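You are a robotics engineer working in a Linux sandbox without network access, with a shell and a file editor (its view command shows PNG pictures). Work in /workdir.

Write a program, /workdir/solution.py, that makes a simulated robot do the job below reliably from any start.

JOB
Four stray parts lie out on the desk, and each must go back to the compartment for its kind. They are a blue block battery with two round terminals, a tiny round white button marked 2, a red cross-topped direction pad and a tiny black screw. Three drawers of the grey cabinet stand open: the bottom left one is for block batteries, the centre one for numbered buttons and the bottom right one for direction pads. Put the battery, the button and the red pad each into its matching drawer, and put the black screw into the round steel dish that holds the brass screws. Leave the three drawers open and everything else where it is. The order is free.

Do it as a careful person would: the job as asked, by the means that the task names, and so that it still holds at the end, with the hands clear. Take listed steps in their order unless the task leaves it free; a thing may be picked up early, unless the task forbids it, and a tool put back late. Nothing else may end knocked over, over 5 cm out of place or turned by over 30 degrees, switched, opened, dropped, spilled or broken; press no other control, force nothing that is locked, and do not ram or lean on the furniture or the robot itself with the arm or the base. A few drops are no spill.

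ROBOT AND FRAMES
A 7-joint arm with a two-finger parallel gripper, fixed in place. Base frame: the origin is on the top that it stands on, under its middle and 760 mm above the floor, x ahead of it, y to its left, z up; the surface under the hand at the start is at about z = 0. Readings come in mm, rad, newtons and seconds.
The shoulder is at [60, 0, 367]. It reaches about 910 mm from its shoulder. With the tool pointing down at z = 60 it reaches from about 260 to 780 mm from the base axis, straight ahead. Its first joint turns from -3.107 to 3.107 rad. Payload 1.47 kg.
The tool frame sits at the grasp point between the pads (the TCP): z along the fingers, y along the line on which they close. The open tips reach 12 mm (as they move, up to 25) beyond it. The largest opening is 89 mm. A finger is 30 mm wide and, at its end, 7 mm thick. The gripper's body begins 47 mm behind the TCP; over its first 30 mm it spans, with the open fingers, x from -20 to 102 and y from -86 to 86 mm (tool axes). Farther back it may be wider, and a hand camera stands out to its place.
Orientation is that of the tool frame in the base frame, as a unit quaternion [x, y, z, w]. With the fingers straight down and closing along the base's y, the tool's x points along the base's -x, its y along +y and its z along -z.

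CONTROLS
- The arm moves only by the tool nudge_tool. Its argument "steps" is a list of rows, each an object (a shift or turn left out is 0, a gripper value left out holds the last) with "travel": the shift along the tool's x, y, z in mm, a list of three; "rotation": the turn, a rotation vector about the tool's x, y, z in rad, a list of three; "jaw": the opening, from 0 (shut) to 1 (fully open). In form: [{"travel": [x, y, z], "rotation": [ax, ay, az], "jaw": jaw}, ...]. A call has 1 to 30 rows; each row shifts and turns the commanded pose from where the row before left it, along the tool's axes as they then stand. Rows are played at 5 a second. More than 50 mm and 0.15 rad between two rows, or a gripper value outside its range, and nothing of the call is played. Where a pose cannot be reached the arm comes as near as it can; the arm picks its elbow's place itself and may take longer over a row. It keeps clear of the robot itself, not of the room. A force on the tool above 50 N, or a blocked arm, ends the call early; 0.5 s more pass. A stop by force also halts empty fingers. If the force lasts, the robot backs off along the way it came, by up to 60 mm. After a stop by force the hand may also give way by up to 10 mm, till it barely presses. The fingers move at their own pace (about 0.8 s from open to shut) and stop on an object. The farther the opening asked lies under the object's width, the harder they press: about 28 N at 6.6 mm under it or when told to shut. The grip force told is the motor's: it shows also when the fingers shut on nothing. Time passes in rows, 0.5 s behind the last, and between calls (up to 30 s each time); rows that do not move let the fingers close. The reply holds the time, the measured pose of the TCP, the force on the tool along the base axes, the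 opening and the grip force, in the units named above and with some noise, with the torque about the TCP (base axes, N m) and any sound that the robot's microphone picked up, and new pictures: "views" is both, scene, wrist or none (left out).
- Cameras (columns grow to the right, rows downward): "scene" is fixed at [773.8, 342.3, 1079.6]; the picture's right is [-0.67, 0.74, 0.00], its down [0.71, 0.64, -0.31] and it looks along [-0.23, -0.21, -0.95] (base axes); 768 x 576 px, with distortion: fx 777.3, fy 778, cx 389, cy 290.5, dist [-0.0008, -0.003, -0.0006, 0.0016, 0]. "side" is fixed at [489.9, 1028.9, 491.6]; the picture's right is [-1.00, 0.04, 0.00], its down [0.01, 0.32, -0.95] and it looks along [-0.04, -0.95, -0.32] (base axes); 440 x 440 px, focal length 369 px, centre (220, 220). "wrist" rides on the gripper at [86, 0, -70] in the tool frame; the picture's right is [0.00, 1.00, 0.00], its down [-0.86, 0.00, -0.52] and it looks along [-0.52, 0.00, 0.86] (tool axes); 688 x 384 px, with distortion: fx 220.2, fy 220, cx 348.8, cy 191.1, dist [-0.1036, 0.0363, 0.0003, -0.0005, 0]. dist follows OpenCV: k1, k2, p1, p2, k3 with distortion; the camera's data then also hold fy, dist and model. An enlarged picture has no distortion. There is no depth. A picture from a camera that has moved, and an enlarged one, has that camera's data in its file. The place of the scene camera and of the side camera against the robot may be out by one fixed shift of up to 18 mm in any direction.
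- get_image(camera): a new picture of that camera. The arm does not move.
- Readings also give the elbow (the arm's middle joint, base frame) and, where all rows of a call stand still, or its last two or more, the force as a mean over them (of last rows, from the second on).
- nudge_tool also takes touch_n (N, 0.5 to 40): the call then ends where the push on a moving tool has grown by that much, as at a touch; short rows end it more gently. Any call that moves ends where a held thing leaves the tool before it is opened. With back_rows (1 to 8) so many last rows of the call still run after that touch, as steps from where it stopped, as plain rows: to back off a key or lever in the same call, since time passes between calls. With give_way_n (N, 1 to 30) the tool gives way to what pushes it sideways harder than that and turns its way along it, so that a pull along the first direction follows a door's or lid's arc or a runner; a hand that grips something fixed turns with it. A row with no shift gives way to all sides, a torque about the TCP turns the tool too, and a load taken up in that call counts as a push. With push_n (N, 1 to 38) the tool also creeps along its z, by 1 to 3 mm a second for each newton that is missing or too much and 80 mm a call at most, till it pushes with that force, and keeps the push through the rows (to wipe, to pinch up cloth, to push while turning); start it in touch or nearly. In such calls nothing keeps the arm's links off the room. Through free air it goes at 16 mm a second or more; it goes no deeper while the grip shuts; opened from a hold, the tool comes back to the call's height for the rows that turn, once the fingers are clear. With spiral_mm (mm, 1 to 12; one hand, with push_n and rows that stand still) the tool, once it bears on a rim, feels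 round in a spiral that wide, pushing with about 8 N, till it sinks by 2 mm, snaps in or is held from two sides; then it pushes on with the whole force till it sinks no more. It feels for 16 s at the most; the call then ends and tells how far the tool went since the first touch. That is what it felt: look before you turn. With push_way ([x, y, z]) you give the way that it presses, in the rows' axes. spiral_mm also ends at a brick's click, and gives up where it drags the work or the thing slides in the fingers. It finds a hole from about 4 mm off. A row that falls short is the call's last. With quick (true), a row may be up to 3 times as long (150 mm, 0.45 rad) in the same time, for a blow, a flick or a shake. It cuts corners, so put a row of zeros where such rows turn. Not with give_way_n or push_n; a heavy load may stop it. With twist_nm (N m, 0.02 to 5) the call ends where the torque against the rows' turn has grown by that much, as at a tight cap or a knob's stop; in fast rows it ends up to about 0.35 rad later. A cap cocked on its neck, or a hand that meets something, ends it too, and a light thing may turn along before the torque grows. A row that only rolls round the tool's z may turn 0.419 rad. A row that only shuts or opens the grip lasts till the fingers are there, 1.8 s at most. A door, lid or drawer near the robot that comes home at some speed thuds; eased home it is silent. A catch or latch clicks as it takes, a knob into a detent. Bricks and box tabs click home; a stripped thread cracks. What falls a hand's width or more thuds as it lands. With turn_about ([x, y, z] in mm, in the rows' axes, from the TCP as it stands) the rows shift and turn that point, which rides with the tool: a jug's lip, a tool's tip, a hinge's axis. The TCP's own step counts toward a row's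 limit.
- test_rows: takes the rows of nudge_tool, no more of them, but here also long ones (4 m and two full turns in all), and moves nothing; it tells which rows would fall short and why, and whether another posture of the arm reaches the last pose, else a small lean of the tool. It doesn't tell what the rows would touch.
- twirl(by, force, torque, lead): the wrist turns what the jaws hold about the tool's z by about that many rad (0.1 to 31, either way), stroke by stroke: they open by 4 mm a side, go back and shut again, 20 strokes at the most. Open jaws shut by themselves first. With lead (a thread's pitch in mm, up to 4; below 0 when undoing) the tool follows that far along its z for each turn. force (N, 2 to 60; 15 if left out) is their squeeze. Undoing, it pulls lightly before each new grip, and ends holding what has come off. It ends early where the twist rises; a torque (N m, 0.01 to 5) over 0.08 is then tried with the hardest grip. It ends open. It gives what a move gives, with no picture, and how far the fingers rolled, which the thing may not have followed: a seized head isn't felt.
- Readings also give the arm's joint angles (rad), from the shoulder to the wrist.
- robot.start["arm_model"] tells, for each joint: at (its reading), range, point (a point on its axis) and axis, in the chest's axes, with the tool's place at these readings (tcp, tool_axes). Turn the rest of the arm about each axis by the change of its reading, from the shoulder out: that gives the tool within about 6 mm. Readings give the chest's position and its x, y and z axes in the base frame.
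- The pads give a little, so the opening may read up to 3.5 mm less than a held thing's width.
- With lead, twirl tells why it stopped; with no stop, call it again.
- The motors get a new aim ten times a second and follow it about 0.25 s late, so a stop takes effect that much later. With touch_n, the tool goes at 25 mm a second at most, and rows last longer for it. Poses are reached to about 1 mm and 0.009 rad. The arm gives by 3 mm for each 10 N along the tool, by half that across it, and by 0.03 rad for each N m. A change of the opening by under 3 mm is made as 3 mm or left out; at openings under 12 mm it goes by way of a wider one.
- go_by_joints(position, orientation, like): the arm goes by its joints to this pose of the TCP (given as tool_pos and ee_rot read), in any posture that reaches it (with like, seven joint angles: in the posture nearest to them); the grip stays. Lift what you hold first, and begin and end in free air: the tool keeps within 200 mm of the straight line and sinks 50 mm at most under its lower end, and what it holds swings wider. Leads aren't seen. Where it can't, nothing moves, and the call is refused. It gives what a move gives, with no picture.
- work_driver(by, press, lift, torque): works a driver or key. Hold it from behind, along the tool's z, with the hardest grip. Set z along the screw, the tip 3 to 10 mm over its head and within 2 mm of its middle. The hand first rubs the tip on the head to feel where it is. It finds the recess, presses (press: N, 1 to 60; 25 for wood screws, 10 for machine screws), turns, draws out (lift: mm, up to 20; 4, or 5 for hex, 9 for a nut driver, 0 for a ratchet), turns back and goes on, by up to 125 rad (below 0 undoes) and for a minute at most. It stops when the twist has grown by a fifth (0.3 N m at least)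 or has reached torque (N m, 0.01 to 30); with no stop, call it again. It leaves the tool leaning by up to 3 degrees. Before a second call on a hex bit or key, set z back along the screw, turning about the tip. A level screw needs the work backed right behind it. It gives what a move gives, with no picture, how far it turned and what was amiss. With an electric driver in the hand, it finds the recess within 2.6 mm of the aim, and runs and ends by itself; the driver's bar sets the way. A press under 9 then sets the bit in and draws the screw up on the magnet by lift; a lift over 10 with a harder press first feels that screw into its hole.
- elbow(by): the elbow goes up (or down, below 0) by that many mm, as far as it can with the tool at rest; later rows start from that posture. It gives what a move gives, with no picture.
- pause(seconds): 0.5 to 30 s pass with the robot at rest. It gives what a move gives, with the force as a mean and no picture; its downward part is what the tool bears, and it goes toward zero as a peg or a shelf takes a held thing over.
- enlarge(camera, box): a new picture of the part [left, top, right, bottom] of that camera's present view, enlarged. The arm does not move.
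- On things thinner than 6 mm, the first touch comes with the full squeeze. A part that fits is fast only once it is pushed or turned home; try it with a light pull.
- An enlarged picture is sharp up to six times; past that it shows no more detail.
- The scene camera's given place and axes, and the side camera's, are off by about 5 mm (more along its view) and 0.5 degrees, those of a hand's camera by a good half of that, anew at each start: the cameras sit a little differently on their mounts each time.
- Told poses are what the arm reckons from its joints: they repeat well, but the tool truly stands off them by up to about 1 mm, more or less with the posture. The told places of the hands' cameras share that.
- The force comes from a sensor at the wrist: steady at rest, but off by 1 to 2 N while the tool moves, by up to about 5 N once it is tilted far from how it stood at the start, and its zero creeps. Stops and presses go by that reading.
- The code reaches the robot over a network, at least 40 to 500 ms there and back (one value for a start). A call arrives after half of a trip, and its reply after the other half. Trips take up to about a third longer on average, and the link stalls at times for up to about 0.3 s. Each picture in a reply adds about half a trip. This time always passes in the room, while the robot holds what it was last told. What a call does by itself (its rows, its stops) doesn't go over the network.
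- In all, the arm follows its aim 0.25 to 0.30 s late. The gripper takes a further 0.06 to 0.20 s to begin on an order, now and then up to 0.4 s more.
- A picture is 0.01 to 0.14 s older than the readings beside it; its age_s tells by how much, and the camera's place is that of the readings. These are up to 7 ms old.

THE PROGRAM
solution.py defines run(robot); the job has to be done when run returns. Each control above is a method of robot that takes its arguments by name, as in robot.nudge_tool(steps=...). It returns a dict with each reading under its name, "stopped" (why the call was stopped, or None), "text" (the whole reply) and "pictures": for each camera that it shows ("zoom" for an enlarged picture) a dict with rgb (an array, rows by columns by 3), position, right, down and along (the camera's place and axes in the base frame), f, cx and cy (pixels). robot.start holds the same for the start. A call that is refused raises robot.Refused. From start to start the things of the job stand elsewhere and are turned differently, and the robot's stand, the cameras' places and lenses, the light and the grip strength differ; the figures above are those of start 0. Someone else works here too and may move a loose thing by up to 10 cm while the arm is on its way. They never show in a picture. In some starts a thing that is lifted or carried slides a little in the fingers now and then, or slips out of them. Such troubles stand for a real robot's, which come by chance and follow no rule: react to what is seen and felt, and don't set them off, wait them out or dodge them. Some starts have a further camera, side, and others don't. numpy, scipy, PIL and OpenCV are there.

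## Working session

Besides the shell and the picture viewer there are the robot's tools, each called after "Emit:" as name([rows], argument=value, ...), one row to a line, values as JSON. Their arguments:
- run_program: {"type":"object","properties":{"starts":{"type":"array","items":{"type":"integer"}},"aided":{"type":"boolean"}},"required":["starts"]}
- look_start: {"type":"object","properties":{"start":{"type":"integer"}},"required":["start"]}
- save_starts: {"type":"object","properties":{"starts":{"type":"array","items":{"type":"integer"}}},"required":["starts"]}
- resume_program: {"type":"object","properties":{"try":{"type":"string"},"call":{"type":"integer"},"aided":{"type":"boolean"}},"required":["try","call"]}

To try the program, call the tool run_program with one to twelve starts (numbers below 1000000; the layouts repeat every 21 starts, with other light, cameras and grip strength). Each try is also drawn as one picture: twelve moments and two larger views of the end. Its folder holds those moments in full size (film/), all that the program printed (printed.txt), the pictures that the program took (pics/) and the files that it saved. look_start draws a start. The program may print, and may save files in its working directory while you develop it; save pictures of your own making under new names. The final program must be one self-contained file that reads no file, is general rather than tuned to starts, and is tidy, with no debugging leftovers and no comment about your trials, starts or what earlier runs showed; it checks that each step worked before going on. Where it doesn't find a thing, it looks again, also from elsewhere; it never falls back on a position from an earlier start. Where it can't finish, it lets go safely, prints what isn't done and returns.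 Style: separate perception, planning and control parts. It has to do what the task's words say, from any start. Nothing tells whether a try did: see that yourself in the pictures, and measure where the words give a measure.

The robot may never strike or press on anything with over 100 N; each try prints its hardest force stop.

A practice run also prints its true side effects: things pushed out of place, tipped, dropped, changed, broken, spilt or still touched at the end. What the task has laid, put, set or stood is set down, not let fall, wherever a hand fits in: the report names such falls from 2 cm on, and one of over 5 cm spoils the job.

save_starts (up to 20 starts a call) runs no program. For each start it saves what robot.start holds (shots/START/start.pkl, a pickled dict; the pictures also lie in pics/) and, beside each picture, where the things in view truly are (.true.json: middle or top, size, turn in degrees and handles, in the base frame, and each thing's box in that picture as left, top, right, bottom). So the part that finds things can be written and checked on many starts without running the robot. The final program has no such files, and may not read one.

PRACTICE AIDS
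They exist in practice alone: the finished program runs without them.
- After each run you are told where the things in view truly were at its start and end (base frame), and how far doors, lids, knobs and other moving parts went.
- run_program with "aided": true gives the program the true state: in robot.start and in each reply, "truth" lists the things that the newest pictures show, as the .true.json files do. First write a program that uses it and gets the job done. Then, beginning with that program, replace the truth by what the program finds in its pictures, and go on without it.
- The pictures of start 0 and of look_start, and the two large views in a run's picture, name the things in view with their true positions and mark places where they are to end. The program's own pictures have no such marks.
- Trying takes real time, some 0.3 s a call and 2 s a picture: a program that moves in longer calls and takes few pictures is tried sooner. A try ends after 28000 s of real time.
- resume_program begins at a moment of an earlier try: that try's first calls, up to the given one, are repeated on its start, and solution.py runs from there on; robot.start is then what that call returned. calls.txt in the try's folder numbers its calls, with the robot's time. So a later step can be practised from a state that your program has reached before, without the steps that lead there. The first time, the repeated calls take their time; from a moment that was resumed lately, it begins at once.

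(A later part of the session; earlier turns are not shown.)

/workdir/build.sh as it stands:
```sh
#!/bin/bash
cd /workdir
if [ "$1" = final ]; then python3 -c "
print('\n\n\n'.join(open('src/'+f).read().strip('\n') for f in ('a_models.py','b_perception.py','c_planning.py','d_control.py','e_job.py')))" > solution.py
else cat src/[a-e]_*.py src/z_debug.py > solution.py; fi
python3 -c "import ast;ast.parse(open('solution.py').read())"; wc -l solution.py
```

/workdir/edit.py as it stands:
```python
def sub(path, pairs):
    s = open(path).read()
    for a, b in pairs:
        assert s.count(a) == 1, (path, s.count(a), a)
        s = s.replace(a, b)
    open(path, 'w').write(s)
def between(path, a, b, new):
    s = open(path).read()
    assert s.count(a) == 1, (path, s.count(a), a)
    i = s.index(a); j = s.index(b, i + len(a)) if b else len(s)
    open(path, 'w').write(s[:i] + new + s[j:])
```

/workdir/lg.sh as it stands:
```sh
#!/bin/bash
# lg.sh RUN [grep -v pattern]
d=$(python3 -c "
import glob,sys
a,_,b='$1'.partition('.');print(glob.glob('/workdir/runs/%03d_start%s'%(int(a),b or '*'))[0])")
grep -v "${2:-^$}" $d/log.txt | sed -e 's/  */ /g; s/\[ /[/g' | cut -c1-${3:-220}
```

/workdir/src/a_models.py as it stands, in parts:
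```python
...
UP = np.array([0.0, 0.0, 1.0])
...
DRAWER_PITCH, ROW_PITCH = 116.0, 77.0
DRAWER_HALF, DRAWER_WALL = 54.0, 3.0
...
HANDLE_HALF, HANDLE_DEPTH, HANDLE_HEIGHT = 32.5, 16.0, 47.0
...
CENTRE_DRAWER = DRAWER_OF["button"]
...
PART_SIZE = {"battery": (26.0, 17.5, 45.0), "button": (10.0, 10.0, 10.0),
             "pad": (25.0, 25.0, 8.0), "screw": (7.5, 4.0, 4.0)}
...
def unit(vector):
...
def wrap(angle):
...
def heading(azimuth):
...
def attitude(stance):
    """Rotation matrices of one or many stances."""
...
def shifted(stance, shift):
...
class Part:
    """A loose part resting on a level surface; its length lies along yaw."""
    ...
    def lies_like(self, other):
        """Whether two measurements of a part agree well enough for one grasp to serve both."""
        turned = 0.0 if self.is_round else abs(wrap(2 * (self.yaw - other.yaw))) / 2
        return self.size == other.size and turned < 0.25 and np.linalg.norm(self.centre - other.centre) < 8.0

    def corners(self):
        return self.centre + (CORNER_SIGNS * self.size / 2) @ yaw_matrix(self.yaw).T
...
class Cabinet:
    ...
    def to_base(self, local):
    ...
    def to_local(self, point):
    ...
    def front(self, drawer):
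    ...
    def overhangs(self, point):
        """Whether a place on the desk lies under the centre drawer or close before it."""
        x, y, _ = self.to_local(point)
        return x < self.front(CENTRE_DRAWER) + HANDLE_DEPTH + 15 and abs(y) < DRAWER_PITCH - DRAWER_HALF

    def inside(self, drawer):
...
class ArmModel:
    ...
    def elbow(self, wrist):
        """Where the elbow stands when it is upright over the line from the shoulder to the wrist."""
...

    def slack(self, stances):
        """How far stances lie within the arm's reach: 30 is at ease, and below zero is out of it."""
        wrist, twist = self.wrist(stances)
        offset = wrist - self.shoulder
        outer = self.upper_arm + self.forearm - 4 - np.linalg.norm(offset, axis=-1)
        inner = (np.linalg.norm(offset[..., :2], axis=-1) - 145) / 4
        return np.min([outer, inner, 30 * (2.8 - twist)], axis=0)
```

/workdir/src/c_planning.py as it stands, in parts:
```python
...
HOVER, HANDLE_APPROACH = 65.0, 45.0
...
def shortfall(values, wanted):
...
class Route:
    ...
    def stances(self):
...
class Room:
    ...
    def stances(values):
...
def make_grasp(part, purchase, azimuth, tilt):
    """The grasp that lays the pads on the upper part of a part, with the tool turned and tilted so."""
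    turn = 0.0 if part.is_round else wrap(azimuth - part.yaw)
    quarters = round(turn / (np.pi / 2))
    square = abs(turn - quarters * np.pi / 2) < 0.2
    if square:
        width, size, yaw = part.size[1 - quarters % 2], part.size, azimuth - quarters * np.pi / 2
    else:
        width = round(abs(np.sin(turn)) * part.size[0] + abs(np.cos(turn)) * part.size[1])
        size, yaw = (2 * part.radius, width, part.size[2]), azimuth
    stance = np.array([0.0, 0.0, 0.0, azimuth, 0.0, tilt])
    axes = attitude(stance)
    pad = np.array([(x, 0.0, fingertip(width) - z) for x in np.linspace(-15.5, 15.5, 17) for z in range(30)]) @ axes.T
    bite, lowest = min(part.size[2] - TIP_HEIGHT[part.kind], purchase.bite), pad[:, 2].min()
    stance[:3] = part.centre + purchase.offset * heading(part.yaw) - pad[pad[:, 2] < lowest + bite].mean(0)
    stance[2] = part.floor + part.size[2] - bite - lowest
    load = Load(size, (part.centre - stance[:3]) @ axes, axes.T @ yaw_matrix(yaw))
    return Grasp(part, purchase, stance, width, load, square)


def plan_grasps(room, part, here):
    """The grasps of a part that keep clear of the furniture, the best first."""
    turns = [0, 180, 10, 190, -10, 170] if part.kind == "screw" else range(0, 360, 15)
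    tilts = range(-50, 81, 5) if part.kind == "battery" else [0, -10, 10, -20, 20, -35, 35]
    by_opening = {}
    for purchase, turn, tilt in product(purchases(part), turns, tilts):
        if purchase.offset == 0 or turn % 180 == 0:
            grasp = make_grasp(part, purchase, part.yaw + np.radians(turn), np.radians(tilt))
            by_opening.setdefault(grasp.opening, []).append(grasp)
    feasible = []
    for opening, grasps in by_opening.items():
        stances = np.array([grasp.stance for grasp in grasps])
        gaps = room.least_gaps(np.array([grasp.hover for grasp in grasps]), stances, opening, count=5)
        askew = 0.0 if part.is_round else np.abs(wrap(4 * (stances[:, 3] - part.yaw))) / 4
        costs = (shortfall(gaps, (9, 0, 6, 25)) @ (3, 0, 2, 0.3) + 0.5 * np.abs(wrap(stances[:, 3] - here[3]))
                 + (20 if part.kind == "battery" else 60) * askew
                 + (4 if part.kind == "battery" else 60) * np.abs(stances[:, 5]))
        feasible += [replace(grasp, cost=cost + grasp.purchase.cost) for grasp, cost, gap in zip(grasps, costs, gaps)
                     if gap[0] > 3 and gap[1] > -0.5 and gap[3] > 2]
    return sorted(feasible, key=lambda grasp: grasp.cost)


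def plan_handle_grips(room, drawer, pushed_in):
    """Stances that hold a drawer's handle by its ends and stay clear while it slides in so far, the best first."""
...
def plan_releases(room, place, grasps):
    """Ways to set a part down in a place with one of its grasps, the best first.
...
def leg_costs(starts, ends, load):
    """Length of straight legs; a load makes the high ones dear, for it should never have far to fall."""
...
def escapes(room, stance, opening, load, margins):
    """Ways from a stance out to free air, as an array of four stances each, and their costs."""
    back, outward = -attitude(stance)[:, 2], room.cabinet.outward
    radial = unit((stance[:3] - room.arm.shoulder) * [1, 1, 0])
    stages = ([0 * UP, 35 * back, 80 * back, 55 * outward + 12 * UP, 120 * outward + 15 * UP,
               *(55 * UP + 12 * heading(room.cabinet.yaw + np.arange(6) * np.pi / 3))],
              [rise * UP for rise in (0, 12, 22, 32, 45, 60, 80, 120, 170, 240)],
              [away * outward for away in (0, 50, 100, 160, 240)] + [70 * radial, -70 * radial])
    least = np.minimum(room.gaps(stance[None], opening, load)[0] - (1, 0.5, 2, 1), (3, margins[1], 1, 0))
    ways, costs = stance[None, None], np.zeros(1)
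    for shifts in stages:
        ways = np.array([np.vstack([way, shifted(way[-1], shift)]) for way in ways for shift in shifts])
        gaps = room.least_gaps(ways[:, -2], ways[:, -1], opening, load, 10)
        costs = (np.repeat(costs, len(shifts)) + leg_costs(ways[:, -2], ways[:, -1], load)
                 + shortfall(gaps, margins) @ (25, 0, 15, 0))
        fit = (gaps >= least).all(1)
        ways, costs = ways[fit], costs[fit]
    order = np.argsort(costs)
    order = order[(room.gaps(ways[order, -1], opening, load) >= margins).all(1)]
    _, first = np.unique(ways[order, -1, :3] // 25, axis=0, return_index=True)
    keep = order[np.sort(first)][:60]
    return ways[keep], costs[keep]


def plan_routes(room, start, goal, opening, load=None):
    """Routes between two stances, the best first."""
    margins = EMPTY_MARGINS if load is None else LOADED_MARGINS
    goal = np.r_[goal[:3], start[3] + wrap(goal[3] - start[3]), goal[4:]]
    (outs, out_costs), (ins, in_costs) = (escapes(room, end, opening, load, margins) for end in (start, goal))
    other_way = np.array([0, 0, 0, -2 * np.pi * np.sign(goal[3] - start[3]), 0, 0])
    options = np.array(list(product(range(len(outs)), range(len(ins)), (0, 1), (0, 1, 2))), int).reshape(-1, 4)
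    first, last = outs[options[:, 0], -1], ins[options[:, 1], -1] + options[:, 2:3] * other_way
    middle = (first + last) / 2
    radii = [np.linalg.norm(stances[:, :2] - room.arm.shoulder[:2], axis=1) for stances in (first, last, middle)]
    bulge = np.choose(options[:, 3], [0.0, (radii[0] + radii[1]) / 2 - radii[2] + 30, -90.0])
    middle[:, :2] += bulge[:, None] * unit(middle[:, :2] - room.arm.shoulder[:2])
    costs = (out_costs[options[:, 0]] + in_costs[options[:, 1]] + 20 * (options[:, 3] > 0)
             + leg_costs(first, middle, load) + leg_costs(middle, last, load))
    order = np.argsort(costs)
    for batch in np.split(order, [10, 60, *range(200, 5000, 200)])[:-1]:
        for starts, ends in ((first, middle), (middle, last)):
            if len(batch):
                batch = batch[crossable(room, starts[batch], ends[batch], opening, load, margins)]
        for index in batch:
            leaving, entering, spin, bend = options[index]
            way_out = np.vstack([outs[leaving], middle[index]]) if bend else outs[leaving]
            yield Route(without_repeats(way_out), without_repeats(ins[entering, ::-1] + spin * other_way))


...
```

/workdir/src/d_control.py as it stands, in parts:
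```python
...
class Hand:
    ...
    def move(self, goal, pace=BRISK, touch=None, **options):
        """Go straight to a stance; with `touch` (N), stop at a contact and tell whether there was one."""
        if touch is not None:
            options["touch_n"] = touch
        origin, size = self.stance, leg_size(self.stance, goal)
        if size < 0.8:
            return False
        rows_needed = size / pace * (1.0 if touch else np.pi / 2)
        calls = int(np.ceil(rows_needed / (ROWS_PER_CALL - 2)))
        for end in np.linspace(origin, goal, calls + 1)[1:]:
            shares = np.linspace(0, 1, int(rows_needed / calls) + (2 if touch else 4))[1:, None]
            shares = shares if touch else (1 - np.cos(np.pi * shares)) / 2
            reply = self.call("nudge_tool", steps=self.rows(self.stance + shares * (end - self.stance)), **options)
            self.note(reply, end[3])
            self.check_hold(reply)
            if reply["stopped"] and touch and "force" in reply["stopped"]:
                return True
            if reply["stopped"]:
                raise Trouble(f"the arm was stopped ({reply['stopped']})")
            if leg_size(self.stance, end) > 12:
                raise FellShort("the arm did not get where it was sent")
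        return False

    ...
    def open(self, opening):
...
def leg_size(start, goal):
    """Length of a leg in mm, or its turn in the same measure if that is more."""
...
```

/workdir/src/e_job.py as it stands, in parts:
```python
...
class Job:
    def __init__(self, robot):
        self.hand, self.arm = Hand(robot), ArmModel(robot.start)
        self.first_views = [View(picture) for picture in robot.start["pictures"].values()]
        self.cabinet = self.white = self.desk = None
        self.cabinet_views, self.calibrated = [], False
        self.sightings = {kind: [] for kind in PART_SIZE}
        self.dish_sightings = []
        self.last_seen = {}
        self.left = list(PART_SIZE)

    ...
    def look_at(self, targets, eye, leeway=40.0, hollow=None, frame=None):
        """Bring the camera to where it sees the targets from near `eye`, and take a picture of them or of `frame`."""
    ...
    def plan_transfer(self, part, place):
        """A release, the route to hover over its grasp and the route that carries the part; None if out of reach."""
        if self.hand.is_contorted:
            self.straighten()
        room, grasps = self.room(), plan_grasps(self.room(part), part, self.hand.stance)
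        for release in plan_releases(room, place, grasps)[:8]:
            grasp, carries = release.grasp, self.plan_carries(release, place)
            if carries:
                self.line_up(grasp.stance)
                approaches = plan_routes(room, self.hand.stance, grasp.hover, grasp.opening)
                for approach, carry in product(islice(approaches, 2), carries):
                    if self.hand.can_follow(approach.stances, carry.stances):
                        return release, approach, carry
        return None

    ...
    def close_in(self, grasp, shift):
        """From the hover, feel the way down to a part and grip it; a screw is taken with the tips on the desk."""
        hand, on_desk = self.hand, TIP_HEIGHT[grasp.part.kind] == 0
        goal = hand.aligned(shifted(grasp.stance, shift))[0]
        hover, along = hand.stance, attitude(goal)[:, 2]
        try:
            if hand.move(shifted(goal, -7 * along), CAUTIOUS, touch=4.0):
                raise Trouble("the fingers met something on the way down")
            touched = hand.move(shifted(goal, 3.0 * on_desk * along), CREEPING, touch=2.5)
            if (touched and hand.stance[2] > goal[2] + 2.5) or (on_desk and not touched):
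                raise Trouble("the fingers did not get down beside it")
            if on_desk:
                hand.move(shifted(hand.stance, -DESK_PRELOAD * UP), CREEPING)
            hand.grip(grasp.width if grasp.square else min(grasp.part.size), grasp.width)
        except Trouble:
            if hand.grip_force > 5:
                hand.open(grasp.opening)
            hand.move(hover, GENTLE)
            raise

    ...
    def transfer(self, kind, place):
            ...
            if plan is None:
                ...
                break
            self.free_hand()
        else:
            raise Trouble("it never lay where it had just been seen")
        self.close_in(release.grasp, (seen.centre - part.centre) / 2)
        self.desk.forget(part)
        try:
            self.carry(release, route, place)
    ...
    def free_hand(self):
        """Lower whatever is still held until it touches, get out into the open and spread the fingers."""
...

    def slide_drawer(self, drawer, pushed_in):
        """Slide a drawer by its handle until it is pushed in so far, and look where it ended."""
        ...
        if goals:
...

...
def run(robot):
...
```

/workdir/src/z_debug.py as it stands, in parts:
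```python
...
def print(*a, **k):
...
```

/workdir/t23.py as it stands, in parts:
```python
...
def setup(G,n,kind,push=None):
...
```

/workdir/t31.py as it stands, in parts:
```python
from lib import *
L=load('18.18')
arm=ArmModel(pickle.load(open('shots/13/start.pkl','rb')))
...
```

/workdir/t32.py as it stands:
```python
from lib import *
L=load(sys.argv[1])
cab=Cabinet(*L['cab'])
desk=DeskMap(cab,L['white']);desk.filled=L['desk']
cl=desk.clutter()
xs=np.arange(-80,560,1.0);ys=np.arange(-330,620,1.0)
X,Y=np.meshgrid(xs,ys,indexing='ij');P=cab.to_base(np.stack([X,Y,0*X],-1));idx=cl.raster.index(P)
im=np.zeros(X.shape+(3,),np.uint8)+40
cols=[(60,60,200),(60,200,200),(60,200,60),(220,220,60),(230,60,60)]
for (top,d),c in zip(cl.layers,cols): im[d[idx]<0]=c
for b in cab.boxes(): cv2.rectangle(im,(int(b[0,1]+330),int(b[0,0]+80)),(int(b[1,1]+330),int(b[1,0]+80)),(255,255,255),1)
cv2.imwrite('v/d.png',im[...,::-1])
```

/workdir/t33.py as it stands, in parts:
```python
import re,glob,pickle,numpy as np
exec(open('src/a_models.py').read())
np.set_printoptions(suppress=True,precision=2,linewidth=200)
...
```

```bash
cd /workdir && cp -r src src_bak2 && cat > e1.py <<'E'
from edit import *
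sub('src/a_models.py',[
('''    def slack(self, stances):
        """How far stances lie within the arm's reach: 30 is at ease, and below zero is out of it."""
        wrist, twist = self.wrist(stances)
        offset = wrist - self.shoulder
        outer = self.upper_arm + self.forearm - 4 - np.linalg.norm(offset, axis=-1)
        inner = (np.linalg.norm(offset[..., :2], axis=-1) - 145) / 4
        return np.min([outer, inner, 30 * (2.8 - twist)], axis=0)
''','''    def slack(self, stances):
        """How far stances lie within the arm's reach: 30 is at ease, and below zero is out of it.

        A steeply tilted hand may bend the wrist down or to either side, but not up: there it would turn over.
        """
        wrist, twist = self.wrist(stances)
        offset = wrist - self.shoulder
        outer = self.upper_arm + self.forearm - 4 - np.linalg.norm(offset, axis=-1)
        inner = (np.linalg.norm(offset[..., :2], axis=-1) - 145) / 4
        across = unit(np.cross(UP, offset))
        sideways, downward = ((attitude(stances)[..., 2] * way).sum(-1)
                              for way in (across, np.cross(across, unit(wrist - self.elbow(wrist)))))
        bend = downward + 0.7 * np.abs(sideways) - 0.15 + 3 * np.maximum(0.4 - np.abs(stances[..., 5]), 0)
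        return np.min([outer, inner, 30 * (2.8 - twist), 100 * bend], axis=0)
'''),
('''        turned = 0.0 if self.is_round else abs(wrap(2 * (self.yaw - other.yaw))) / 2
        return self.size == other.size and turned < 0.25 and np.linalg.norm(self.centre - other.centre) < 8.0
''','''        turned = 0.0 if self.is_round else abs(wrap(2 * (self.yaw - other.yaw))) / 2
        apart = np.linalg.norm(self.centre - other.centre)
        return self.size == other.size and apart < (8.0 if turned < 0.25 else 5.0)
'''),
('''        x, y, _ = self.to_local(point)
        return x < self.front(CENTRE_DRAWER) + HANDLE_DEPTH + 15 and abs(y) < DRAWER_PITCH - DRAWER_HALF
''','''        x, y, _ = self.to_local(point)
        return x < self.front(CENTRE_DRAWER) + HANDLE_DEPTH + 8 and abs(y) < DRAWER_PITCH - DRAWER_HALF
'''),
])
sub('src/c_planning.py',[
('''    stance[:3] = part.centre + purchase.offset * heading(part.yaw) - pad[pad[:, 2] < lowest + bite].mean(0)
''','''    bearing = pad[:, 2] < lowest + (bite / 3 if part.kind == "screw" else bite)
    stance[:3] = part.centre + purchase.offset * heading(part.yaw) - pad[bearing].mean(0)
'''),
('''def plan_grasps(room, part, here):
    """The grasps of a part that keep clear of the furniture, the best first."""
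''','''def plan_grasps(room, part, failed=()):
    """The grasps of a part that keep clear of the furniture, the best first and those like `failed` ones last."""
'''),
('[0, -10, 10, -20, 20, -35, 35]','[0, -5, 5, -10, 10, -20, 20, -35, 35]'),
('''        costs = (shortfall(gaps, (9, 0, 6, 25)) @ (3, 0, 2, 0.3) + 0.5 * np.abs(wrap(stances[:, 3] - here[3]))
                 + (20 if part.kind == "battery" else 60) * askew
''','''        repeats = sum(np.abs(wrap(stances[:, 3:] - stance[3:])).sum(1) < 0.3 for stance in failed)
        costs = (shortfall(gaps, (9, 0, 6, 25)) @ (3, 0, 2, 0.3) + room.arm.wrist(stances)[1] + 8 * repeats
                 + (20 if part.kind == "battery" else 60) * askew
'''),
('''        costs = (np.repeat(costs, len(shifts)) + leg_costs(ways[:, -2], ways[:, -1], load)
                 + shortfall(gaps, margins) @ (25, 0, 15, 0))
''','''        dragged = np.linalg.norm(ways[:, -1, :2] - stance[:2], axis=1) * (ways[:, -2] == stance).all(1)
        costs = (np.repeat(costs, len(shifts)) + leg_costs(ways[:, -2], ways[:, -1], load)
                 + shortfall(gaps, margins) @ (25, 0, 15, 0) + 2 * dragged * (load is not None))
'''),
('''    options = np.array(list(product(range(len(outs)), range(len(ins)), (0, 1), (0, 1, 2))), int).reshape(-1, 4)
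''','''    levellings = 1 + (min(abs(start[5]), abs(goal[5])) > 0.3)
    options = np.indices((len(outs), len(ins), 2, 3, levellings)).reshape(5, -1).T
'''),
('''    costs = (out_costs[options[:, 0]] + in_costs[options[:, 1]] + 20 * (options[:, 3] > 0)
             + leg_costs(first, middle, load) + leg_costs(middle, last, load))
    order = np.argsort(costs)
''','''    middle[:, 5] *= 1 - options[:, 4]
    costs = (out_costs[options[:, 0]] + in_costs[options[:, 1]] + 20 * (options[:, 3] > 0)
             + leg_costs(first, middle, load) + leg_costs(middle, last, load))
    order = np.argsort(costs)
    order = order[room.arm.slack(middle[order]) > 0] if len(order) else order
'''),
('''            leaving, entering, spin, bend = options[index]
            way_out = np.vstack([outs[leaving], middle[index]]) if bend else outs[leaving]
''','''            leaving, entering, spin, *detour = options[index]
            way_out = np.vstack([outs[leaving], middle[index]]) if any(detour) else outs[leaving]
'''),
('''    """Routes between two stances, the best first."""''','''    """Routes between two stances, the best first. Halfway they may bulge in or out, and stand the tool upright."""'''),
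])
sub('src/d_control.py',[
('''            if leg_size(self.stance, end) > 12:
''','''            if leg_size(self.stance, end) > 12 and "give_way_n" not in options:
'''),
])
sub('src/e_job.py',[
('''        self.last_seen = {}
''','''        self.last_seen, self.failed_grasps = {}, {kind: [] for kind in PART_SIZE}
'''),
('plan_grasps(self.room(part), part, self.hand.stance)','plan_grasps(self.room(part), part, self.failed_grasps[part.kind])'),
('''        except Trouble:
            if hand.grip_force > 5:
''','''        except Trouble:
            self.failed_grasps[grasp.part.kind].append(grasp.stance)
            if hand.grip_force > 5:
'''),
('''        self.free_hand()
        room = self.room()
        goals = [shifted(grip, HANDLE_APPROACH * outward) for grip in plan_handle_grips(room, drawer, pushed_in)]
''','''        self.free_hand()
        if drawer[0]:
            self.look_beside(drawer)
        room = self.room()
        goals = [shifted(grip, HANDLE_APPROACH * outward) for grip in plan_handle_grips(room, drawer, pushed_in)]
'''),
('''    def slide_drawer(self, drawer, pushed_in):''','''    def look_beside(self, drawer):
        """Look at a slant over what lies beside an outer drawer, to learn how tall it is."""
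        side = drawer[0] * np.array([0.0, 1.0, 0.0]) + [1.0, 0.0, 1.0]
        targets = self.cabinet.to_base(side * [(x, y, 0) for x in (20, 170) for y in (190, 330)])
        with suppress(Trouble):
            self.look_at(targets, self.cabinet.to_base(side * (230, 40, 210)))

    def slide_drawer(self, drawer, pushed_in):'''),
])
E
python3 e1.py && cat t30.py
```

```text
exec(open('t23.py').read().split("def test")[0]);exec(src)
np.set_printoptions(suppress=True,precision=1,linewidth=200)
def show(n,kind,size=None):
    room,place,part=setup(globals(),n,kind);c=room.cabinet;t=time.time()
    if size: part=Part(kind,np.r_[part.centre[:2],size[2]/2],part.yaw,size)
    gs=plan_grasps(room,part,np.zeros(6));t1=time.time()-t;rs=plan_releases(room,place,gs)
    if not rs: print('  ',n,'none');return
    r=rs[0];rm=replace(room,hollow=place.drawer,clutter=(place.contents,));mid=c.to_local(r.grasp.load.posed(r.stance)[0])
    print('  ',n,r.grasp.purchase.bite,r.grasp.purchase.offset,'w%.0f gt%.0f'%(r.grasp.width,np.degrees(r.grasp.stance[5])),mid.round(),np.degrees(r.stance[3:]-[c.yaw,0,0]).round(),'drop %.0f sink %.0f cost %.0f'%(r.drop,r.sink,r.cost),rm.gaps(r.stance[None],r.grasp.release_opening,r.grasp.load)[0].round(1),len(rs),'%.1f %.1fs'%(t1,time.time()-t))
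if __name__=='__main__':
  for kind,size in (('battery',None),('battery',(45,26,17.5)),('battery',(45,17.5,26)),('button',None),('pad',None)):
    print(kind,size)
    for n in (11,0,4,1,2,13,12,17): show(n,kind,size)
```

```bash
cd /workdir && sed -i 's/plan_grasps(room,part,np.zeros(6))/plan_grasps(room,part)/' t30.py && cat > t34.py <<'E'
exec(open('t23.py').read().split("def test")[0]);exec(src)
np.set_printoptions(suppress=True,precision=1,linewidth=200)
import subprocess,re
T={}
for l in subprocess.run('python3 truth.py',shell=True,capture_output=True,text=True).stdout.splitlines():
    m=re.match(r"(\d+) o.*'attery', \((-?\d+), (-?\d+)\), (\d+)",l)
    if m: T[int(m[1])]=[float(m[2]),-float(m[3]),float(m[4])]
def show(n,yaw=None):
    room,place,part=setup(globals(),n,'battery');c=room.cabinet;t=time.time()
    x,y,a=T[n];a=a if yaw is None else yaw
    part=Part('battery',c.to_base([x,y,22.5]),c.yaw+np.radians(a),part.size)
    gs=plan_grasps(room,part);rs=plan_releases(room,place,gs);print(n,x,y,a,len(gs),len(rs),'%.1fs'%(time.time()-t))
    for r in rs[:3]:
        t=time.time();rm=replace(room,hollow=place.drawer,clutter=(place.contents,));g=r.grasp
        route=next(plan_routes(rm,g.stance,r.stance,g.release_opening,g.load),None)
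        print('    b%.0f w%.0f'%(g.purchase.bite,g.width),np.degrees(g.stance[3:]-[c.yaw,0,0]).round(),np.degrees(r.stance[3:]-[c.yaw,0,0]).round(),'drop %.0f cost %.0f %.1fs'%(r.drop,r.cost,time.time()-t),
          route and [np.r_[c.to_local(s[:3]),np.degrees(s[[3,5]]-[c.yaw,0])].round().astype(int).tolist() for s in route.stances[1:-1]])
for n in map(int,sys.argv[1:]): show(n)
E
python3 t34.py 0 4 5 6 11 20 1 2 | cut -c1-290
```

```text
0 349.0 -49.0 56.0 702 6 6.9s
    b11 w18 [236.   0.  25.] [-92.  -4.  21.] drop 45 cost 36 0.9s [[350, -47, 95, 236, 25], [103, -97, 161, 268, 21], [53, -97, 161, 268, 21]]
    b11 w26 [146.   0. -50.] [  6.   1. -54.] drop 40 cost 39 3.5s None
    b11 w26 [326.   0.  50.] [-176.    1.   53.] drop 39 cost 42 0.6s [[343, -45, 94, 326, 50], [229, -77, 119, 255, 0], [116, -109, 143, 184, 53], [66, -109, 143, 184, 53]]
4 210.0 -159.0 159.0 200 5 4.2s
    b11 w26 [249.   0.  20.] [-94.  -3.  16.] drop 38 cost 27 0.6s [[211, -157, 95, 249, 20], [145, -107, 154, 266, 16], [45, -107, 154, 266, 16]]
    b11 w26 [249.   0.  20.] [-96.   2.  19.] drop 42 cost 32 0.7s [[211, -157, 95, 249, 20], [101, -112, 158, 264, 19], [51, -112, 158, 264, 19]]
    b11 w26 [249.   0.  30.] [-140.   -4.   34.] drop 45 cost 39 0.5s None
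5 222.0 -86.0 165.0 465 1 7.2s
    b11 w26 [255.   0.  25.] [-92.  -4.  22.] drop 45 cost 37 0.9s [[223, -84, 95, 255, 25], [105, -108, 161, 268, 22], [55, -108, 161, 268, 22]]
6 263.0 38.0 96.0 772 4 7.2s
    b11 w18 [276.   0.  20.] [-91.  -4.  21.] drop 45 cost 37 1.0s [[263, 41, 95, 276, 20], [243, -26, 95, 276, 20], [161, -91, 128, 272, 20], [104, -96, 161, 269, 21], [54, -96, 161, 269, 21]]
    b11 w26 [366.   0. -50.] [  5.  -1. -52.] drop 39 cost 39 0.6s [[270, 39, 94, 366, -50], [182, -65, 126, 365, -51], [115, -109, 158, 365, -52], [65, -109, 158, 365, -52]]
    b11 w26 [186.   0.  55.] [-174.   -0.   58.] drop 38 cost 43 0.6s [[271, 39, 93, 186, 55], [181, -65, 125, 186, 57], [113, -109, 157, 186, 58], [63, -109, 157, 186, 58]]
11 266.0 193.0 145.0 860 2 7.2s
    b11 w18 [145.   0.  60.] [-173.    4.   63.] drop 38 cost 43 0.6s [[274, 188, 92, 145, 60], [244, 124, 92, 145, 60], [165, -19, 124, 166, 62], [113, -108, 155, 187, 63], [63, -108, 155, 187, 63]]
    b11 w18 [145.   0.  75.] [-168.   -4.   76.] drop 45 cost 53 0.6s [[274, 188, 87, 145, 75], [244, 124, 87, 145, 75], [191, -19, 115, 168, 75], [162, -108, 143, 192, 76], [62, -108, 143, 192, 76]]
20 333.0 53.0 136.0 844 12 6.5s
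    b11 w18 [316.   0.  15.] [-91.  -4.  13.] drop 36 cost 26 0.7s [[331, 55, 94, 316, 15], [101, -101, 163, 269, 13], [51, -101, 163, 269, 13], [51, -101, 151, 269, 13]]
    b11 w18 [136.   0. -50.] [  0.  -0. -52.] drop 36 cost 31 0.9s [[308, 77, 85, 136, -50], [308, 77, 97, 136, -50], [315, 147, 97, 136, -50], [260, 109, 126, 248, 0], [161, -103, 156, 360, -52], [61, -103, 156, 360, -52]]
    b11 w18 [316.   0.  25.] [-92.   0.  21.] drop 43 cost 34 0.8s [[331, 55, 95, 316, 25], [207, -58, 127, 292, 23], [101, -99, 159, 268, 21], [51, -99, 159, 268, 21]]
1 337.0 -142.0 92.0 587 23 6.5s
    b11 w18 [272.   0.  10.] [-96.  -4.   9.] drop 31 cost 19 0.7s [[337, -140, 93, 272, 10], [100, -102, 157, 264, 9], [50, -102, 157, 264, 9], [50, -102, 145, 264, 9]]
    b19 w18 [ 92.   0. -30.] [ 10.  -2. -34.] drop 15 cost 21 0.9s [[337, -136, 87, 92, -30], [276, -47, 118, 231, 0], [170, -131, 148, 370, -34], [10, -131, 148, 370, -34]]
    b19 w26 [362.   0. -45.] [  2.  -1. -49.] drop 28 cost 23 0.6s [[343, -142, 87, 362, -45], [55, -130, 157, 362, -49], [5, -130, 157, 362, -49], [5, -130, 135, 362, -49]]
2 255.0 32.0 78.0 791 30 6.7s
    b19 w18 [258.   0. -20.] [ 10.  -0. -24.] drop 15 cost 6 0.7s [[254, 28, 87, 258, -20], [238, -40, 87, 258, -20], [111, -140, 155, 370, -24], [11, -140, 155, 370, -24], [11, -140, 123, 370, -24]]
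    b19 w18 [258.   0. -30.] [  3.  -4. -26.] drop 17 cost 7 0.5s [[250, 9, 86, 258, -30], [103, -131, 151, 363, -26], [3, -131, 151, 363, -26]]
    b19 w18 [258.   0. -30.] [ 10.   3. -34.] drop 20 cost 8 0.7s [[250, 9, 86, 258, -30], [116, -140, 150, 370, -34], [16, -140, 150, 370, -34], [16, -140, 128, 370, -34]]
```

```bash
cd /workdir && ./build.sh
```

```text
2090 solution.py
```

Emit:
run_program(starts=[18,21,14,4])

```text
start 18: the program ran to its end; ended at 1247 s after 534 calls; force stops 0; side effects: none; picture: runs/019_start18/film.png
truly, at the start (base frame, mm): block battery middle [689.0, 17.0, 24.0], turned -74.0 degrees; bottom left spares cabinet drawer inside top [794.0, 127.0, 12.0], turned -135.0 degrees; face button middle [499.0, 161.0, 5.0], turned 136.0 degrees; middle middle spares cabinet drawer inside top [712.0, 45.0, 89.0], turned -135.0 degrees; red direction pad middle [460.0, 61.0, 4.0], turned 39.0 degrees; bottom right spares cabinet drawer inside top [630.0, -37.0, 12.0], turned -135.0 degrees; screw dish middle [279.0, 184.0, 12.0], turned -56.0 degrees; open ink pad middle [530.0, 417.0, 6.0], turned -135.0 degrees; middle middle spares cabinet drawer middle [711.0, 46.0, 107.0], slid to 120.0 (shut 0.0, open 125.0); repair card middle [361.0, 389.0, 0.0], turned -135.0 degrees
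truly, at the end (base frame, mm): block battery middle [689.0, 17.0, 24.0], turned -74.0 degrees; red direction pad middle [616.0, -27.0, 16.0], turned -80.0 degrees; small screw middle [279.0, 180.0, 16.0], turned 163.0 degrees; screw dish middle [279.0, 184.0, 12.0], turned -56.0 degrees; brass screw middle [280.0, 201.0, 16.0], turned -72.0 degrees; brass screw middle [268.0, 180.0, 16.0], turned -122.0 degrees; brass screw middle [291.0, 189.0, 16.0], turned -2.0 degrees; brass screw middle [277.0, 165.0, 16.0], turned 128.0 degrees; repair card middle [361.0, 389.0, 0.0], turned -135.0 degrees; white cell pack middle [441.0, -13.0, 5.0], turned -132.0 degrees; open ink pad middle [530.0, 417.0, 6.0], turned -135.0 degrees; rubber stamp middle [474.0, 502.0, 39.0], turned -135.0 degrees; blue cell pack middle [473.0, -40.0, 5.0], turned -140.0 degrees; black cell pack middle [506.0, -67.0, 5.0], turned -129.0 degrees
truly, parts that move: middle middle spares cabinet drawer slides from 0 (shut) to 125 (open) mm: 120 at the start, 8.7 to 121.7 on the way, 119.6 at the end; top right spares cabinet drawer slides from 0 (shut) to 125 (open) mm: 0 at the start, 0 to 0 on the way, 0 at the end; bottom right spares cabinet drawer slides from 0 (shut) to 125 (open) mm: 120 at the start, 120 to 120 on the way, 120 at the end; middle right spares cabinet drawer slides from 0 (shut) to 125 (open) mm: 0 at the start, 0 to 0 on the way, 0 at the end; charge key slides from 0 (shut) to 2 (open) mm: -0 at the start, -0 to -0 on the way, -0 at the end; top middle spares cabinet drawer slides from 0 (shut) to 125 (open) mm: 0 at the start, 0 to 0 on the way, 0 at the end; bottom left spares cabinet drawer slides from 0 (shut) to 125 (open) mm: 120 at the start, 120 to 120 on the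 way, 120 at the end; top left spares cabinet drawer slides from 0 (shut) to 125 (open) mm: 0 at the start, 0 to 0 on the way, 0 at the end
battery: it cannot be carried straight from where it lies
battery: no clear way leads to a drawer's handle
battery: it cannot be carried straight from where it lies
battery: no clear way leads to a drawer's handle
battery: it cannot be carried straight from where it lies
battery: no clear way leads to a drawer's handle
battery: it cannot be carried straight from where it lies
battery: no clear way leads to a drawer's handle
battery: it cannot be carried straight from where it lies
battery: no clear way leads to a drawer's handle
battery: it cannot be carried straight from where it lies
battery: no clear way leads to a drawer's handle
button: put away
pad: the part slipped out of the fingers
pad: put away
screw: put away
not done: battery
cpu 157

start 21: the program ran to its end; ended at 9 s after 4 calls; force stops 0; side effects: none; picture: runs/019_start21/film.png
truly, at the start (base frame, mm): block battery middle [570.0, 397.0, 24.0], turned 11.0 degrees; bottom left spares cabinet drawer inside top [864.0, 198.0, 12.0], turned -135.0 degrees; face button middle [454.0, 144.0, 5.0], turned 61.0 degrees; middle middle spares cabinet drawer inside top [782.0, 116.0, 89.0], turned -135.0 degrees; red direction pad middle [591.0, 93.0, 4.0], turned -26.0 degrees; bottom right spares cabinet drawer inside top [700.0, 34.0, 12.0], turned -135.0 degrees; screw dish middle [245.0, 188.0, 12.0], turned 125.0 degrees; isopropyl alcohol spray trigger middle [552.0, -260.0, 180.0], turned to -0.0 degrees (shut 0.0, open 20.0); blue spare shell middle [684.0, -132.0, 620.0], turned -135.0 degrees; left trigger middle [322.0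, -231.0, 40.0], turned to -0.0 degrees (shut 0.0, open 18.0); opened game controller middle [261.0, -221.0, 32.0], turned -152.0 degrees; right trigger middle [238.0, -276.0, 40.0], turned to -0.0 degrees (shut 0.0, open 18.0); pad tester plug middle [578.0, -395.0, 140.0], turned -135.0 degrees; controller rear shell middle [404.0, -209.0, 12.0], turned -93.0 degrees; silver-faced rumble motor middle [268.0, -171.0, 12.0], turned -139.0 degrees; isopropyl alcohol spray middle [574.0, -281.0, 112.0], turned -45.0 degrees
truly, at the end (base frame, mm): block battery middle [570.0, 397.0, 24.0], turned 11.0 degrees; bottom left spares cabinet drawer inside top [864.0, 198.0, 12.0], turned -135.0 degrees; face button middle [454.0, 144.0, 5.0], turned 61.0 degrees; middle middle spares cabinet drawer inside top [782.0, 116.0, 89.0], turned -135.0 degrees; red direction pad middle [591.0, 93.0, 4.0], turned -26.0 degrees; bottom right spares cabinet drawer inside top [700.0, 34.0, 12.0], turned -135.0 degrees; screw dish middle [245.0, 188.0, 12.0], turned 125.0 degrees; isopropyl alcohol spray trigger middle [552.0, -260.0, 180.0], turned to -0.0 degrees (shut 0.0, open 20.0); blue spare shell middle [684.0, -132.0, 620.0], turned -135.0 degrees; left trigger middle [322.0, -231.0, 40.0], turned to -0.0 degrees (shut 0.0, open 18.0); opened game controller middle [261.0, -221.0, 32.0], turned -152.0 degrees; right trigger middle [238.0, -276.0, 40.0], turned to -0.0 degrees (shut 0.0, open 18.0); silver-faced rumble motor middle [268.0, -171.0, 12.0], turned -139.0 degrees; pouch battery middle [242.0, -179.0, 13.0], turned -107.0 degrees; controller rear shell middle [404.0, -209.0, 12.0], turned -93.0 degrees; blue pry tool middle [362.0, -121.0, 4.0], turned -128.0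 degrees
truly, parts that move: isopropyl alcohol spray trigger turns from 0 (shut) to 20 (open) degrees: -0 at the start, -0 to -0 on the way, -0 at the end; left trigger turns from 0 (shut) to 18 (open) degrees: -0 at the start, -0 to -0 on the way, -0 at the end; right trigger turns from 0 (shut) to 18 (open) degrees: -0 at the start, -0 to -0 on the way, -0 at the end
stopped: the robot refused go_by_joints: it found no way there; nothing moved
not done: battery, button, pad, screw
cpu 1

start 14: the program ran to its end; ended at 414 s after 172 calls; force stops 0; side effects: none; picture: runs/019_start14/film.png
truly, at the start (base frame, mm): block battery middle [667.0, 112.0, 24.0], turned 13.0 degrees; bottom left spares cabinet drawer inside top [829.0, 162.0, 12.0], turned -135.0 degrees; face button middle [381.0, 165.0, 5.0], turned 26.0 degrees; middle middle spares cabinet drawer inside top [747.0, 80.0, 89.0], turned -135.0 degrees; red direction pad middle [494.0, 127.0, 4.0], turned -18.0 degrees; bottom right spares cabinet drawer inside top [665.0, -2.0, 12.0], turned -135.0 degrees; screw dish middle [177.0, 139.0, 12.0], turned -108.0 degrees; isopropyl alcohol spray trigger middle [517.0, -295.0, 180.0], turned to -0.0 degrees (shut 0.0, open 20.0); white cell pack middle [476.0, 22.0, 5.0], turned -132.0 degrees; blue cell pack middle [508.0, -5.0, 5.0], turned -140.0 degrees; soda crystals tub middle [501.0, -317.0, 664.0], turned -135.0 degrees; black cell pack middle [541.0, -32.0, 5.0], turned -129.0 degrees; top right spares cabinet drawer middle [749.0, -85.0, 184.0], slid to 0.0 (shut 0.0, open 125.0); blue pry tool middle [326.0, -156.0, 4.0], turned -128.0 degrees
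truly, at the end (base frame, mm): block battery middle [781.0, 174.0, 25.0], turned 37.0 degrees; bottom left spares cabinet drawer inside top [829.0, 162.0, 12.0], turned -135.0 degrees; face button middle [718.0, 111.0, 94.0], turned 121.0 degrees; middle middle spares cabinet drawer inside top [747.0, 80.0, 89.0], turned -135.0 degrees; red direction pad middle [674.0, 1.0, 16.0], turned 115.0 degrees; bottom right spares cabinet drawer inside top [666.0, -2.0, 12.0], turned -135.0 degrees; small screw middle [184.0, 141.0, 16.0], turned -123.0 degrees; screw dish middle [177.0, 139.0, 12.0], turned -108.0 degrees; brass screw middle [168.0, 145.0, 16.0], turned -175.0 degrees; brass screw middle [161.0, 129.0, 16.0], turned 75.0 degrees; brass screw middle [192.0, 149.0, 16.0], turned -125.0 degrees; brass screw middle [189.0, 133.0, 16.0], turned -55.0 degrees; repair card middle [396.0, 424.0, 0.0], turned -135.0 degrees; white cell pack middle [476.0, 22.0, 5.0], turned -132.0 degrees; blue pry tool middle [326.0, -156.0, 4.0], turned -128.0 degrees; silver-faced rumble motor middle [233.0, -207.0, 12.0], turned -139.0 degrees
truly, parts that move: isopropyl alcohol spray trigger turns from 0 (shut) to 20 (open) degrees: -0 at the start, -0 to -0 on the way, -0 at the end; top right spares cabinet drawer slides from 0 (shut) to 125 (open) mm: 0 at the start, 0 to 0 on the way, 0 at the end; bottom right spares cabinet drawer slides from 0 (shut) to 125 (open) mm: 120 at the start, 119.2 to 120 on the way, 119.2 at the end; middle middle spares cabinet drawer slides from 0 (shut) to 125 (open) mm: 120 at the start, 120 to 120 on the way, 120 at the end; bottom left spares cabinet drawer slides from 0 (shut) to 125 (open) mm: 120 at the start, 119.9 to 120 on the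 way, 119.9 at the end; top left spares cabinet drawer slides from 0 (shut) to 125 (open) mm: 0 at the start, 0 to 0 on the way, 0 at the end; left trigger turns from 0 (shut) to 18 (open) degrees: -0 at the start, -0 to -0 on the way, -0 at the end; top middle spares cabinet drawer slides from 0 (shut) to 125 (open) mm: 0 at the start, 0 to 0 on the way, 0 at the end
battery: put away
button: put away
pad: put away
screw: put away
all four parts are put away
cpu 50

start 4: the program ran to its end; ended at 361 s after 159 calls; force stops 0; side effects: none; picture: runs/019_start4/film.png
truly, at the start (base frame, mm): block battery middle [711.0, 412.0, 24.0], turned 114.0 degrees; bottom left spares cabinet drawer inside top [829.0, 233.0, 12.0], turned -135.0 degrees; face button middle [482.0, 294.0, 5.0], turned 41.0 degrees; middle middle spares cabinet drawer inside top [747.0, 151.0, 89.0], turned -135.0 degrees; red direction pad middle [543.0, 133.0, 4.0], turned 136.0 degrees; bottom right spares cabinet drawer inside top [665.0, 69.0, 12.0], turned -135.0 degrees; screw dish middle [156.0, 243.0, 12.0], turned 25.0 degrees; blue spare shell middle [648.0, -97.0, 620.0], turned -135.0 degrees; white cell pack middle [476.0, 93.0, 5.0], turned -132.0 degrees; isopropyl alcohol spray trigger middle [517.0, -224.0, 180.0], turned to -0.0 degrees (shut 0.0, open 20.0); blue cell pack middle [508.0, 66.0, 5.0], turned -140.0 degrees; black cell pack middle [541.0, 39.0, 5.0], turned -129.0 degrees; top right spares cabinet drawer middle [749.0, -15.0, 184.0], slid to 0.0 (shut 0.0, open 125.0); blue pry tool middle [326.0, -85.0, 4.0], turned -128.0 degrees; charge key middle [516.0, -114.0, 27.0], slid to -0.0 (shut 0.0, open 2.0); black spare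 shell middle [783.0, 38.0, 620.0], turned -135.0 degrees
truly, at the end (base frame, mm): block battery middle [786.0, 245.0, 36.0], turned 130.0 degrees; bottom left spares cabinet drawer inside top [829.0, 233.0, 12.0], turned -135.0 degrees; face button middle [728.0, 167.0, 94.0], turned 127.0 degrees; middle middle spares cabinet drawer inside top [747.0, 151.0, 89.0], turned -135.0 degrees; red direction pad middle [671.0, 71.0, 16.0], turned -32.0 degrees; bottom right spares cabinet drawer inside top [665.0, 69.0, 12.0], turned -135.0 degrees; small screw middle [164.0, 252.0, 16.0], turned -56.0 degrees; screw dish middle [156.0, 243.0, 12.0], turned 25.0 degrees; brass screw middle [139.0, 247.0, 16.0], turned 8.0 degrees; brass screw middle [153.0, 256.0, 16.0], turned 78.0 degrees; brass screw middle [158.0, 232.0, 16.0], turned -42.0 degrees; brass screw middle [175.0, 238.0, 16.0], turned -152.0 degrees; repair card middle [396.0, 495.0, 0.0], turned -135.0 degrees; white cell pack middle [476.0, 93.0, 5.0], turned -132.0 degrees; pouch battery middle [207.0, -143.0, 13.0], turned -107.0 degrees; blue pry tool middle [326.0, -85.0, 4.0], turned -128.0 degrees
truly, parts that move: isopropyl alcohol spray trigger turns from 0 (shut) to 20 (open) degrees: -0 at the start, -0 to -0 on the way, -0 at the end; top right spares cabinet drawer slides from 0 (shut) to 125 (open) mm: 0 at the start, 0 to 0 on the way, 0 at the end; charge key slides from 0 (shut) to 2 (open) mm: -0 at the start, -0 to -0 on the way, -0 at the end; bottom right spares cabinet drawer slides from 0 (shut) to 125 (open) mm: 120 at the start, 120 to 120 on the way, 120 at the end; store key slides from 0 (shut) to 2 (open) mm: -0 at the start, -0 to -0 on the way, -0 at the end; middle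 middle spares cabinet drawer slides from 0 (shut) to 125 (open) mm: 120 at the start, 120 to 120 on the way, 120 at the end; bottom left spares cabinet drawer slides from 0 (shut) to 125 (open) mm: 120 at the start, 120 to 120.4 on the way, 120.4 at the end; left trigger turns from 0 (shut) to 18 (open) degrees: -0 at the start, -0 to -0 on the way, -0 at the end
battery: put away
button: put away
pad: put away
screw: put away
all four parts are put away
cpu 45
```

```bash
cd /workdir && ./lg.sh 19.21; cat runs/019_start21/calls.txt | cut -c1-300; ./lg.sh 19.18 '^    #' | sed -n '28,60p'; python3 t32.py 19.18; sed -i "s/load('18.18')/load('19.18')/" t31.py; python3 t31.py | sed -n '4,20p'
```

```text
 guess_cabinet [Cab([20. -514.] 42.00), 4.623164] 0.4s
 #1 nudge 4 [324.5 -161.3 449.9] w 88.9 F [-0.1 -0.4 0.3] q [-0.7 -0.6 0.1 2.2 0. 1.5 2.5] 
 REFUSED go_by_joints it found no way there; nothing moved
 #2 nudge 30 [324.8 -161.5 449.5] w 88.9 F [-0.1 0. 0. ] q [-0.7 -0.6 0.1 2.2 0.1 1.5 2.6] 
 REFUSED go_by_joints it found no way there; nothing moved
PRINT stopped: the robot refused go_by_joints: it found no way there; nothing moved
PRINT not done: battery, button, pad, screw
1 1.8 s nudge_tool
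2 8.4 s nudge_tool
LOOK 9 survey f 473 eye [300. -0. 182.] [137. -0. -27.]
 find_parts [Part(battery [694.1 15.8] yaw 125 h 45 q 0.86)] 0.1s
 fit_cabinet [Cab([713.7 44.4] 135.04), 0.75] 0.2s
LOOK 10 look_into f 399 eye [32. -120. 268.] [-55. -0. 11.]
 measure_push 0.00 0.1s
 fit_cabinet [Cab([713.7 44.2] 135.00), 0.76] 0.2s
LOOK 11 inspect f 853 eye [235. 26. 148.] [144. -0. -12.]
 find_parts [Part(battery [692.4 18.2] yaw 127 h 45 q 0.88)] 0.2s
 plan_transfer None 1.1s
PRINT battery: it cannot be carried straight from where it lies
LOOK 12 inspect f 877 eye [236. 17. 146.] [132. -2. -13.]
 find_parts [Part(battery [693. 18.2] yaw 127 h 45 q 0.86)] 0.2s
 plan_transfer None 1.1s
 straighten None 0.8s
LOOK 13 look_into f 369 eye [31. 1. 340.] [10. 0. 11.]
 measure_push 108.00 0.1s
LOOK 14 inspect f 579 eye [13. 28. 227.] [-7. -1. 19.]
 find_parts [Part(battery [691.3 16.1] yaw 107 h 45 q 1.00)] 0.2s
 plan_transfer None 1.2s
LOOK 15 look_beside f 484 eye [231. 38. 216.] [6. -8. 2.]
 straighten None 0.8s
LOOK 16 look_into f 368 eye [32. 1. 340.] [10. 0. 11.]
 measure_push -2.00 0.1s
PRINT battery: no clear way leads to a drawer's handle
 straighten None 0.6s
LOOK 17 look_into f 388 eye [31. -118. 279.] [8. -0. 9.]
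 measure_push -1.00 0.1s
 fit_cabinet [Cab([713.6 44.1] 134.99), 0.75] 0.2s
LOOK 18 inspect f 707 eye [232. 23. 149.] [83. -2. -20.]
 find_parts [Part(battery [693.4 19.1] yaw 127 h 45 q 0.86)] 0.3s
 plan_transfer None 1.1s
PRINT battery: it cannot be carried straight from where it lies
LOOK 19 inspect f 718 eye [236. 17. 153.] [83. 0. -16.]
(1, 0) 0
   15 [ 98. 116.  62.] [[-55.0, 47.0, 21.0, 47.0], [45.0, 47.0, 18.0, 42.0]]
   25 [100. 116.  59.] [[-35.0, 41.0, 20.0, 33.0], [65.0, 41.0, 19.0, 29.0]]
   35 [102. 116.  55.] [[-13.0, 36.0, 17.0, 21.0], [86.0, 36.0, 19.0, 18.0]]
   45 [103. 116.  52.] [[8.0, 32.0, 12.0, 13.0], [96.0, 32.0, 17.0, 10.0]]
   55 [103. 116.  49.] [[21.0, 29.0, 8.0, 7.0], [93.0, 29.0, 11.0, 5.0]]
   65 [103. 116.  47.] [[22.0, 27.0, 5.0, 3.0], [92.0, 27.0, 9.0, 1.0]]
   75 [101. 116.  45.] [[22.0, 10.0, -0.0, -0.0], [92.0, 10.0, -4.0, -1.0]]
   85 [ 99. 116.  45.] [[23.0, -6.0, -6.0, -2.0], [92.0, -6.0, -6.0, -3.0]]
   -15 [ 98. 116.  62.] [[-0.0, 47.0, 21.0, 20.0], [92.0, 47.0, 18.0, 29.0]]
   -25 [100. 116.  59.] [[17.0, 41.0, 20.0, 32.0], [94.0, 41.0, 19.0, 33.0]]
   -35 [102. 116.  55.] [[19.0, 36.0, 17.0, 28.0], [96.0, 36.0, 19.0, 31.0]]
   -45 [103. 116.  52.] [[20.0, 21.0, 12.0, 21.0], [96.0, 21.0, 17.0, 30.0]]
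   -55 [103. 116.  49.] [[21.0, -4.0, 8.0, 15.0], [93.0, -4.0, 11.0, 30.0]]
   -65 [103. 116.  47.] [[22.0, -26.0, 5.0, 10.0], [92.0, -26.0, 9.0, 31.0]]
   -75 [101. 116.  45.] [[22.0, -45.0, -0.0, 6.0], [92.0, -45.0, -4.0, 32.0]]
   -85 [ 99. 116.  45.] [[23.0, -60.0, -6.0, 3.0], [92.0, -60.0, -6.0, 33.0]]
```

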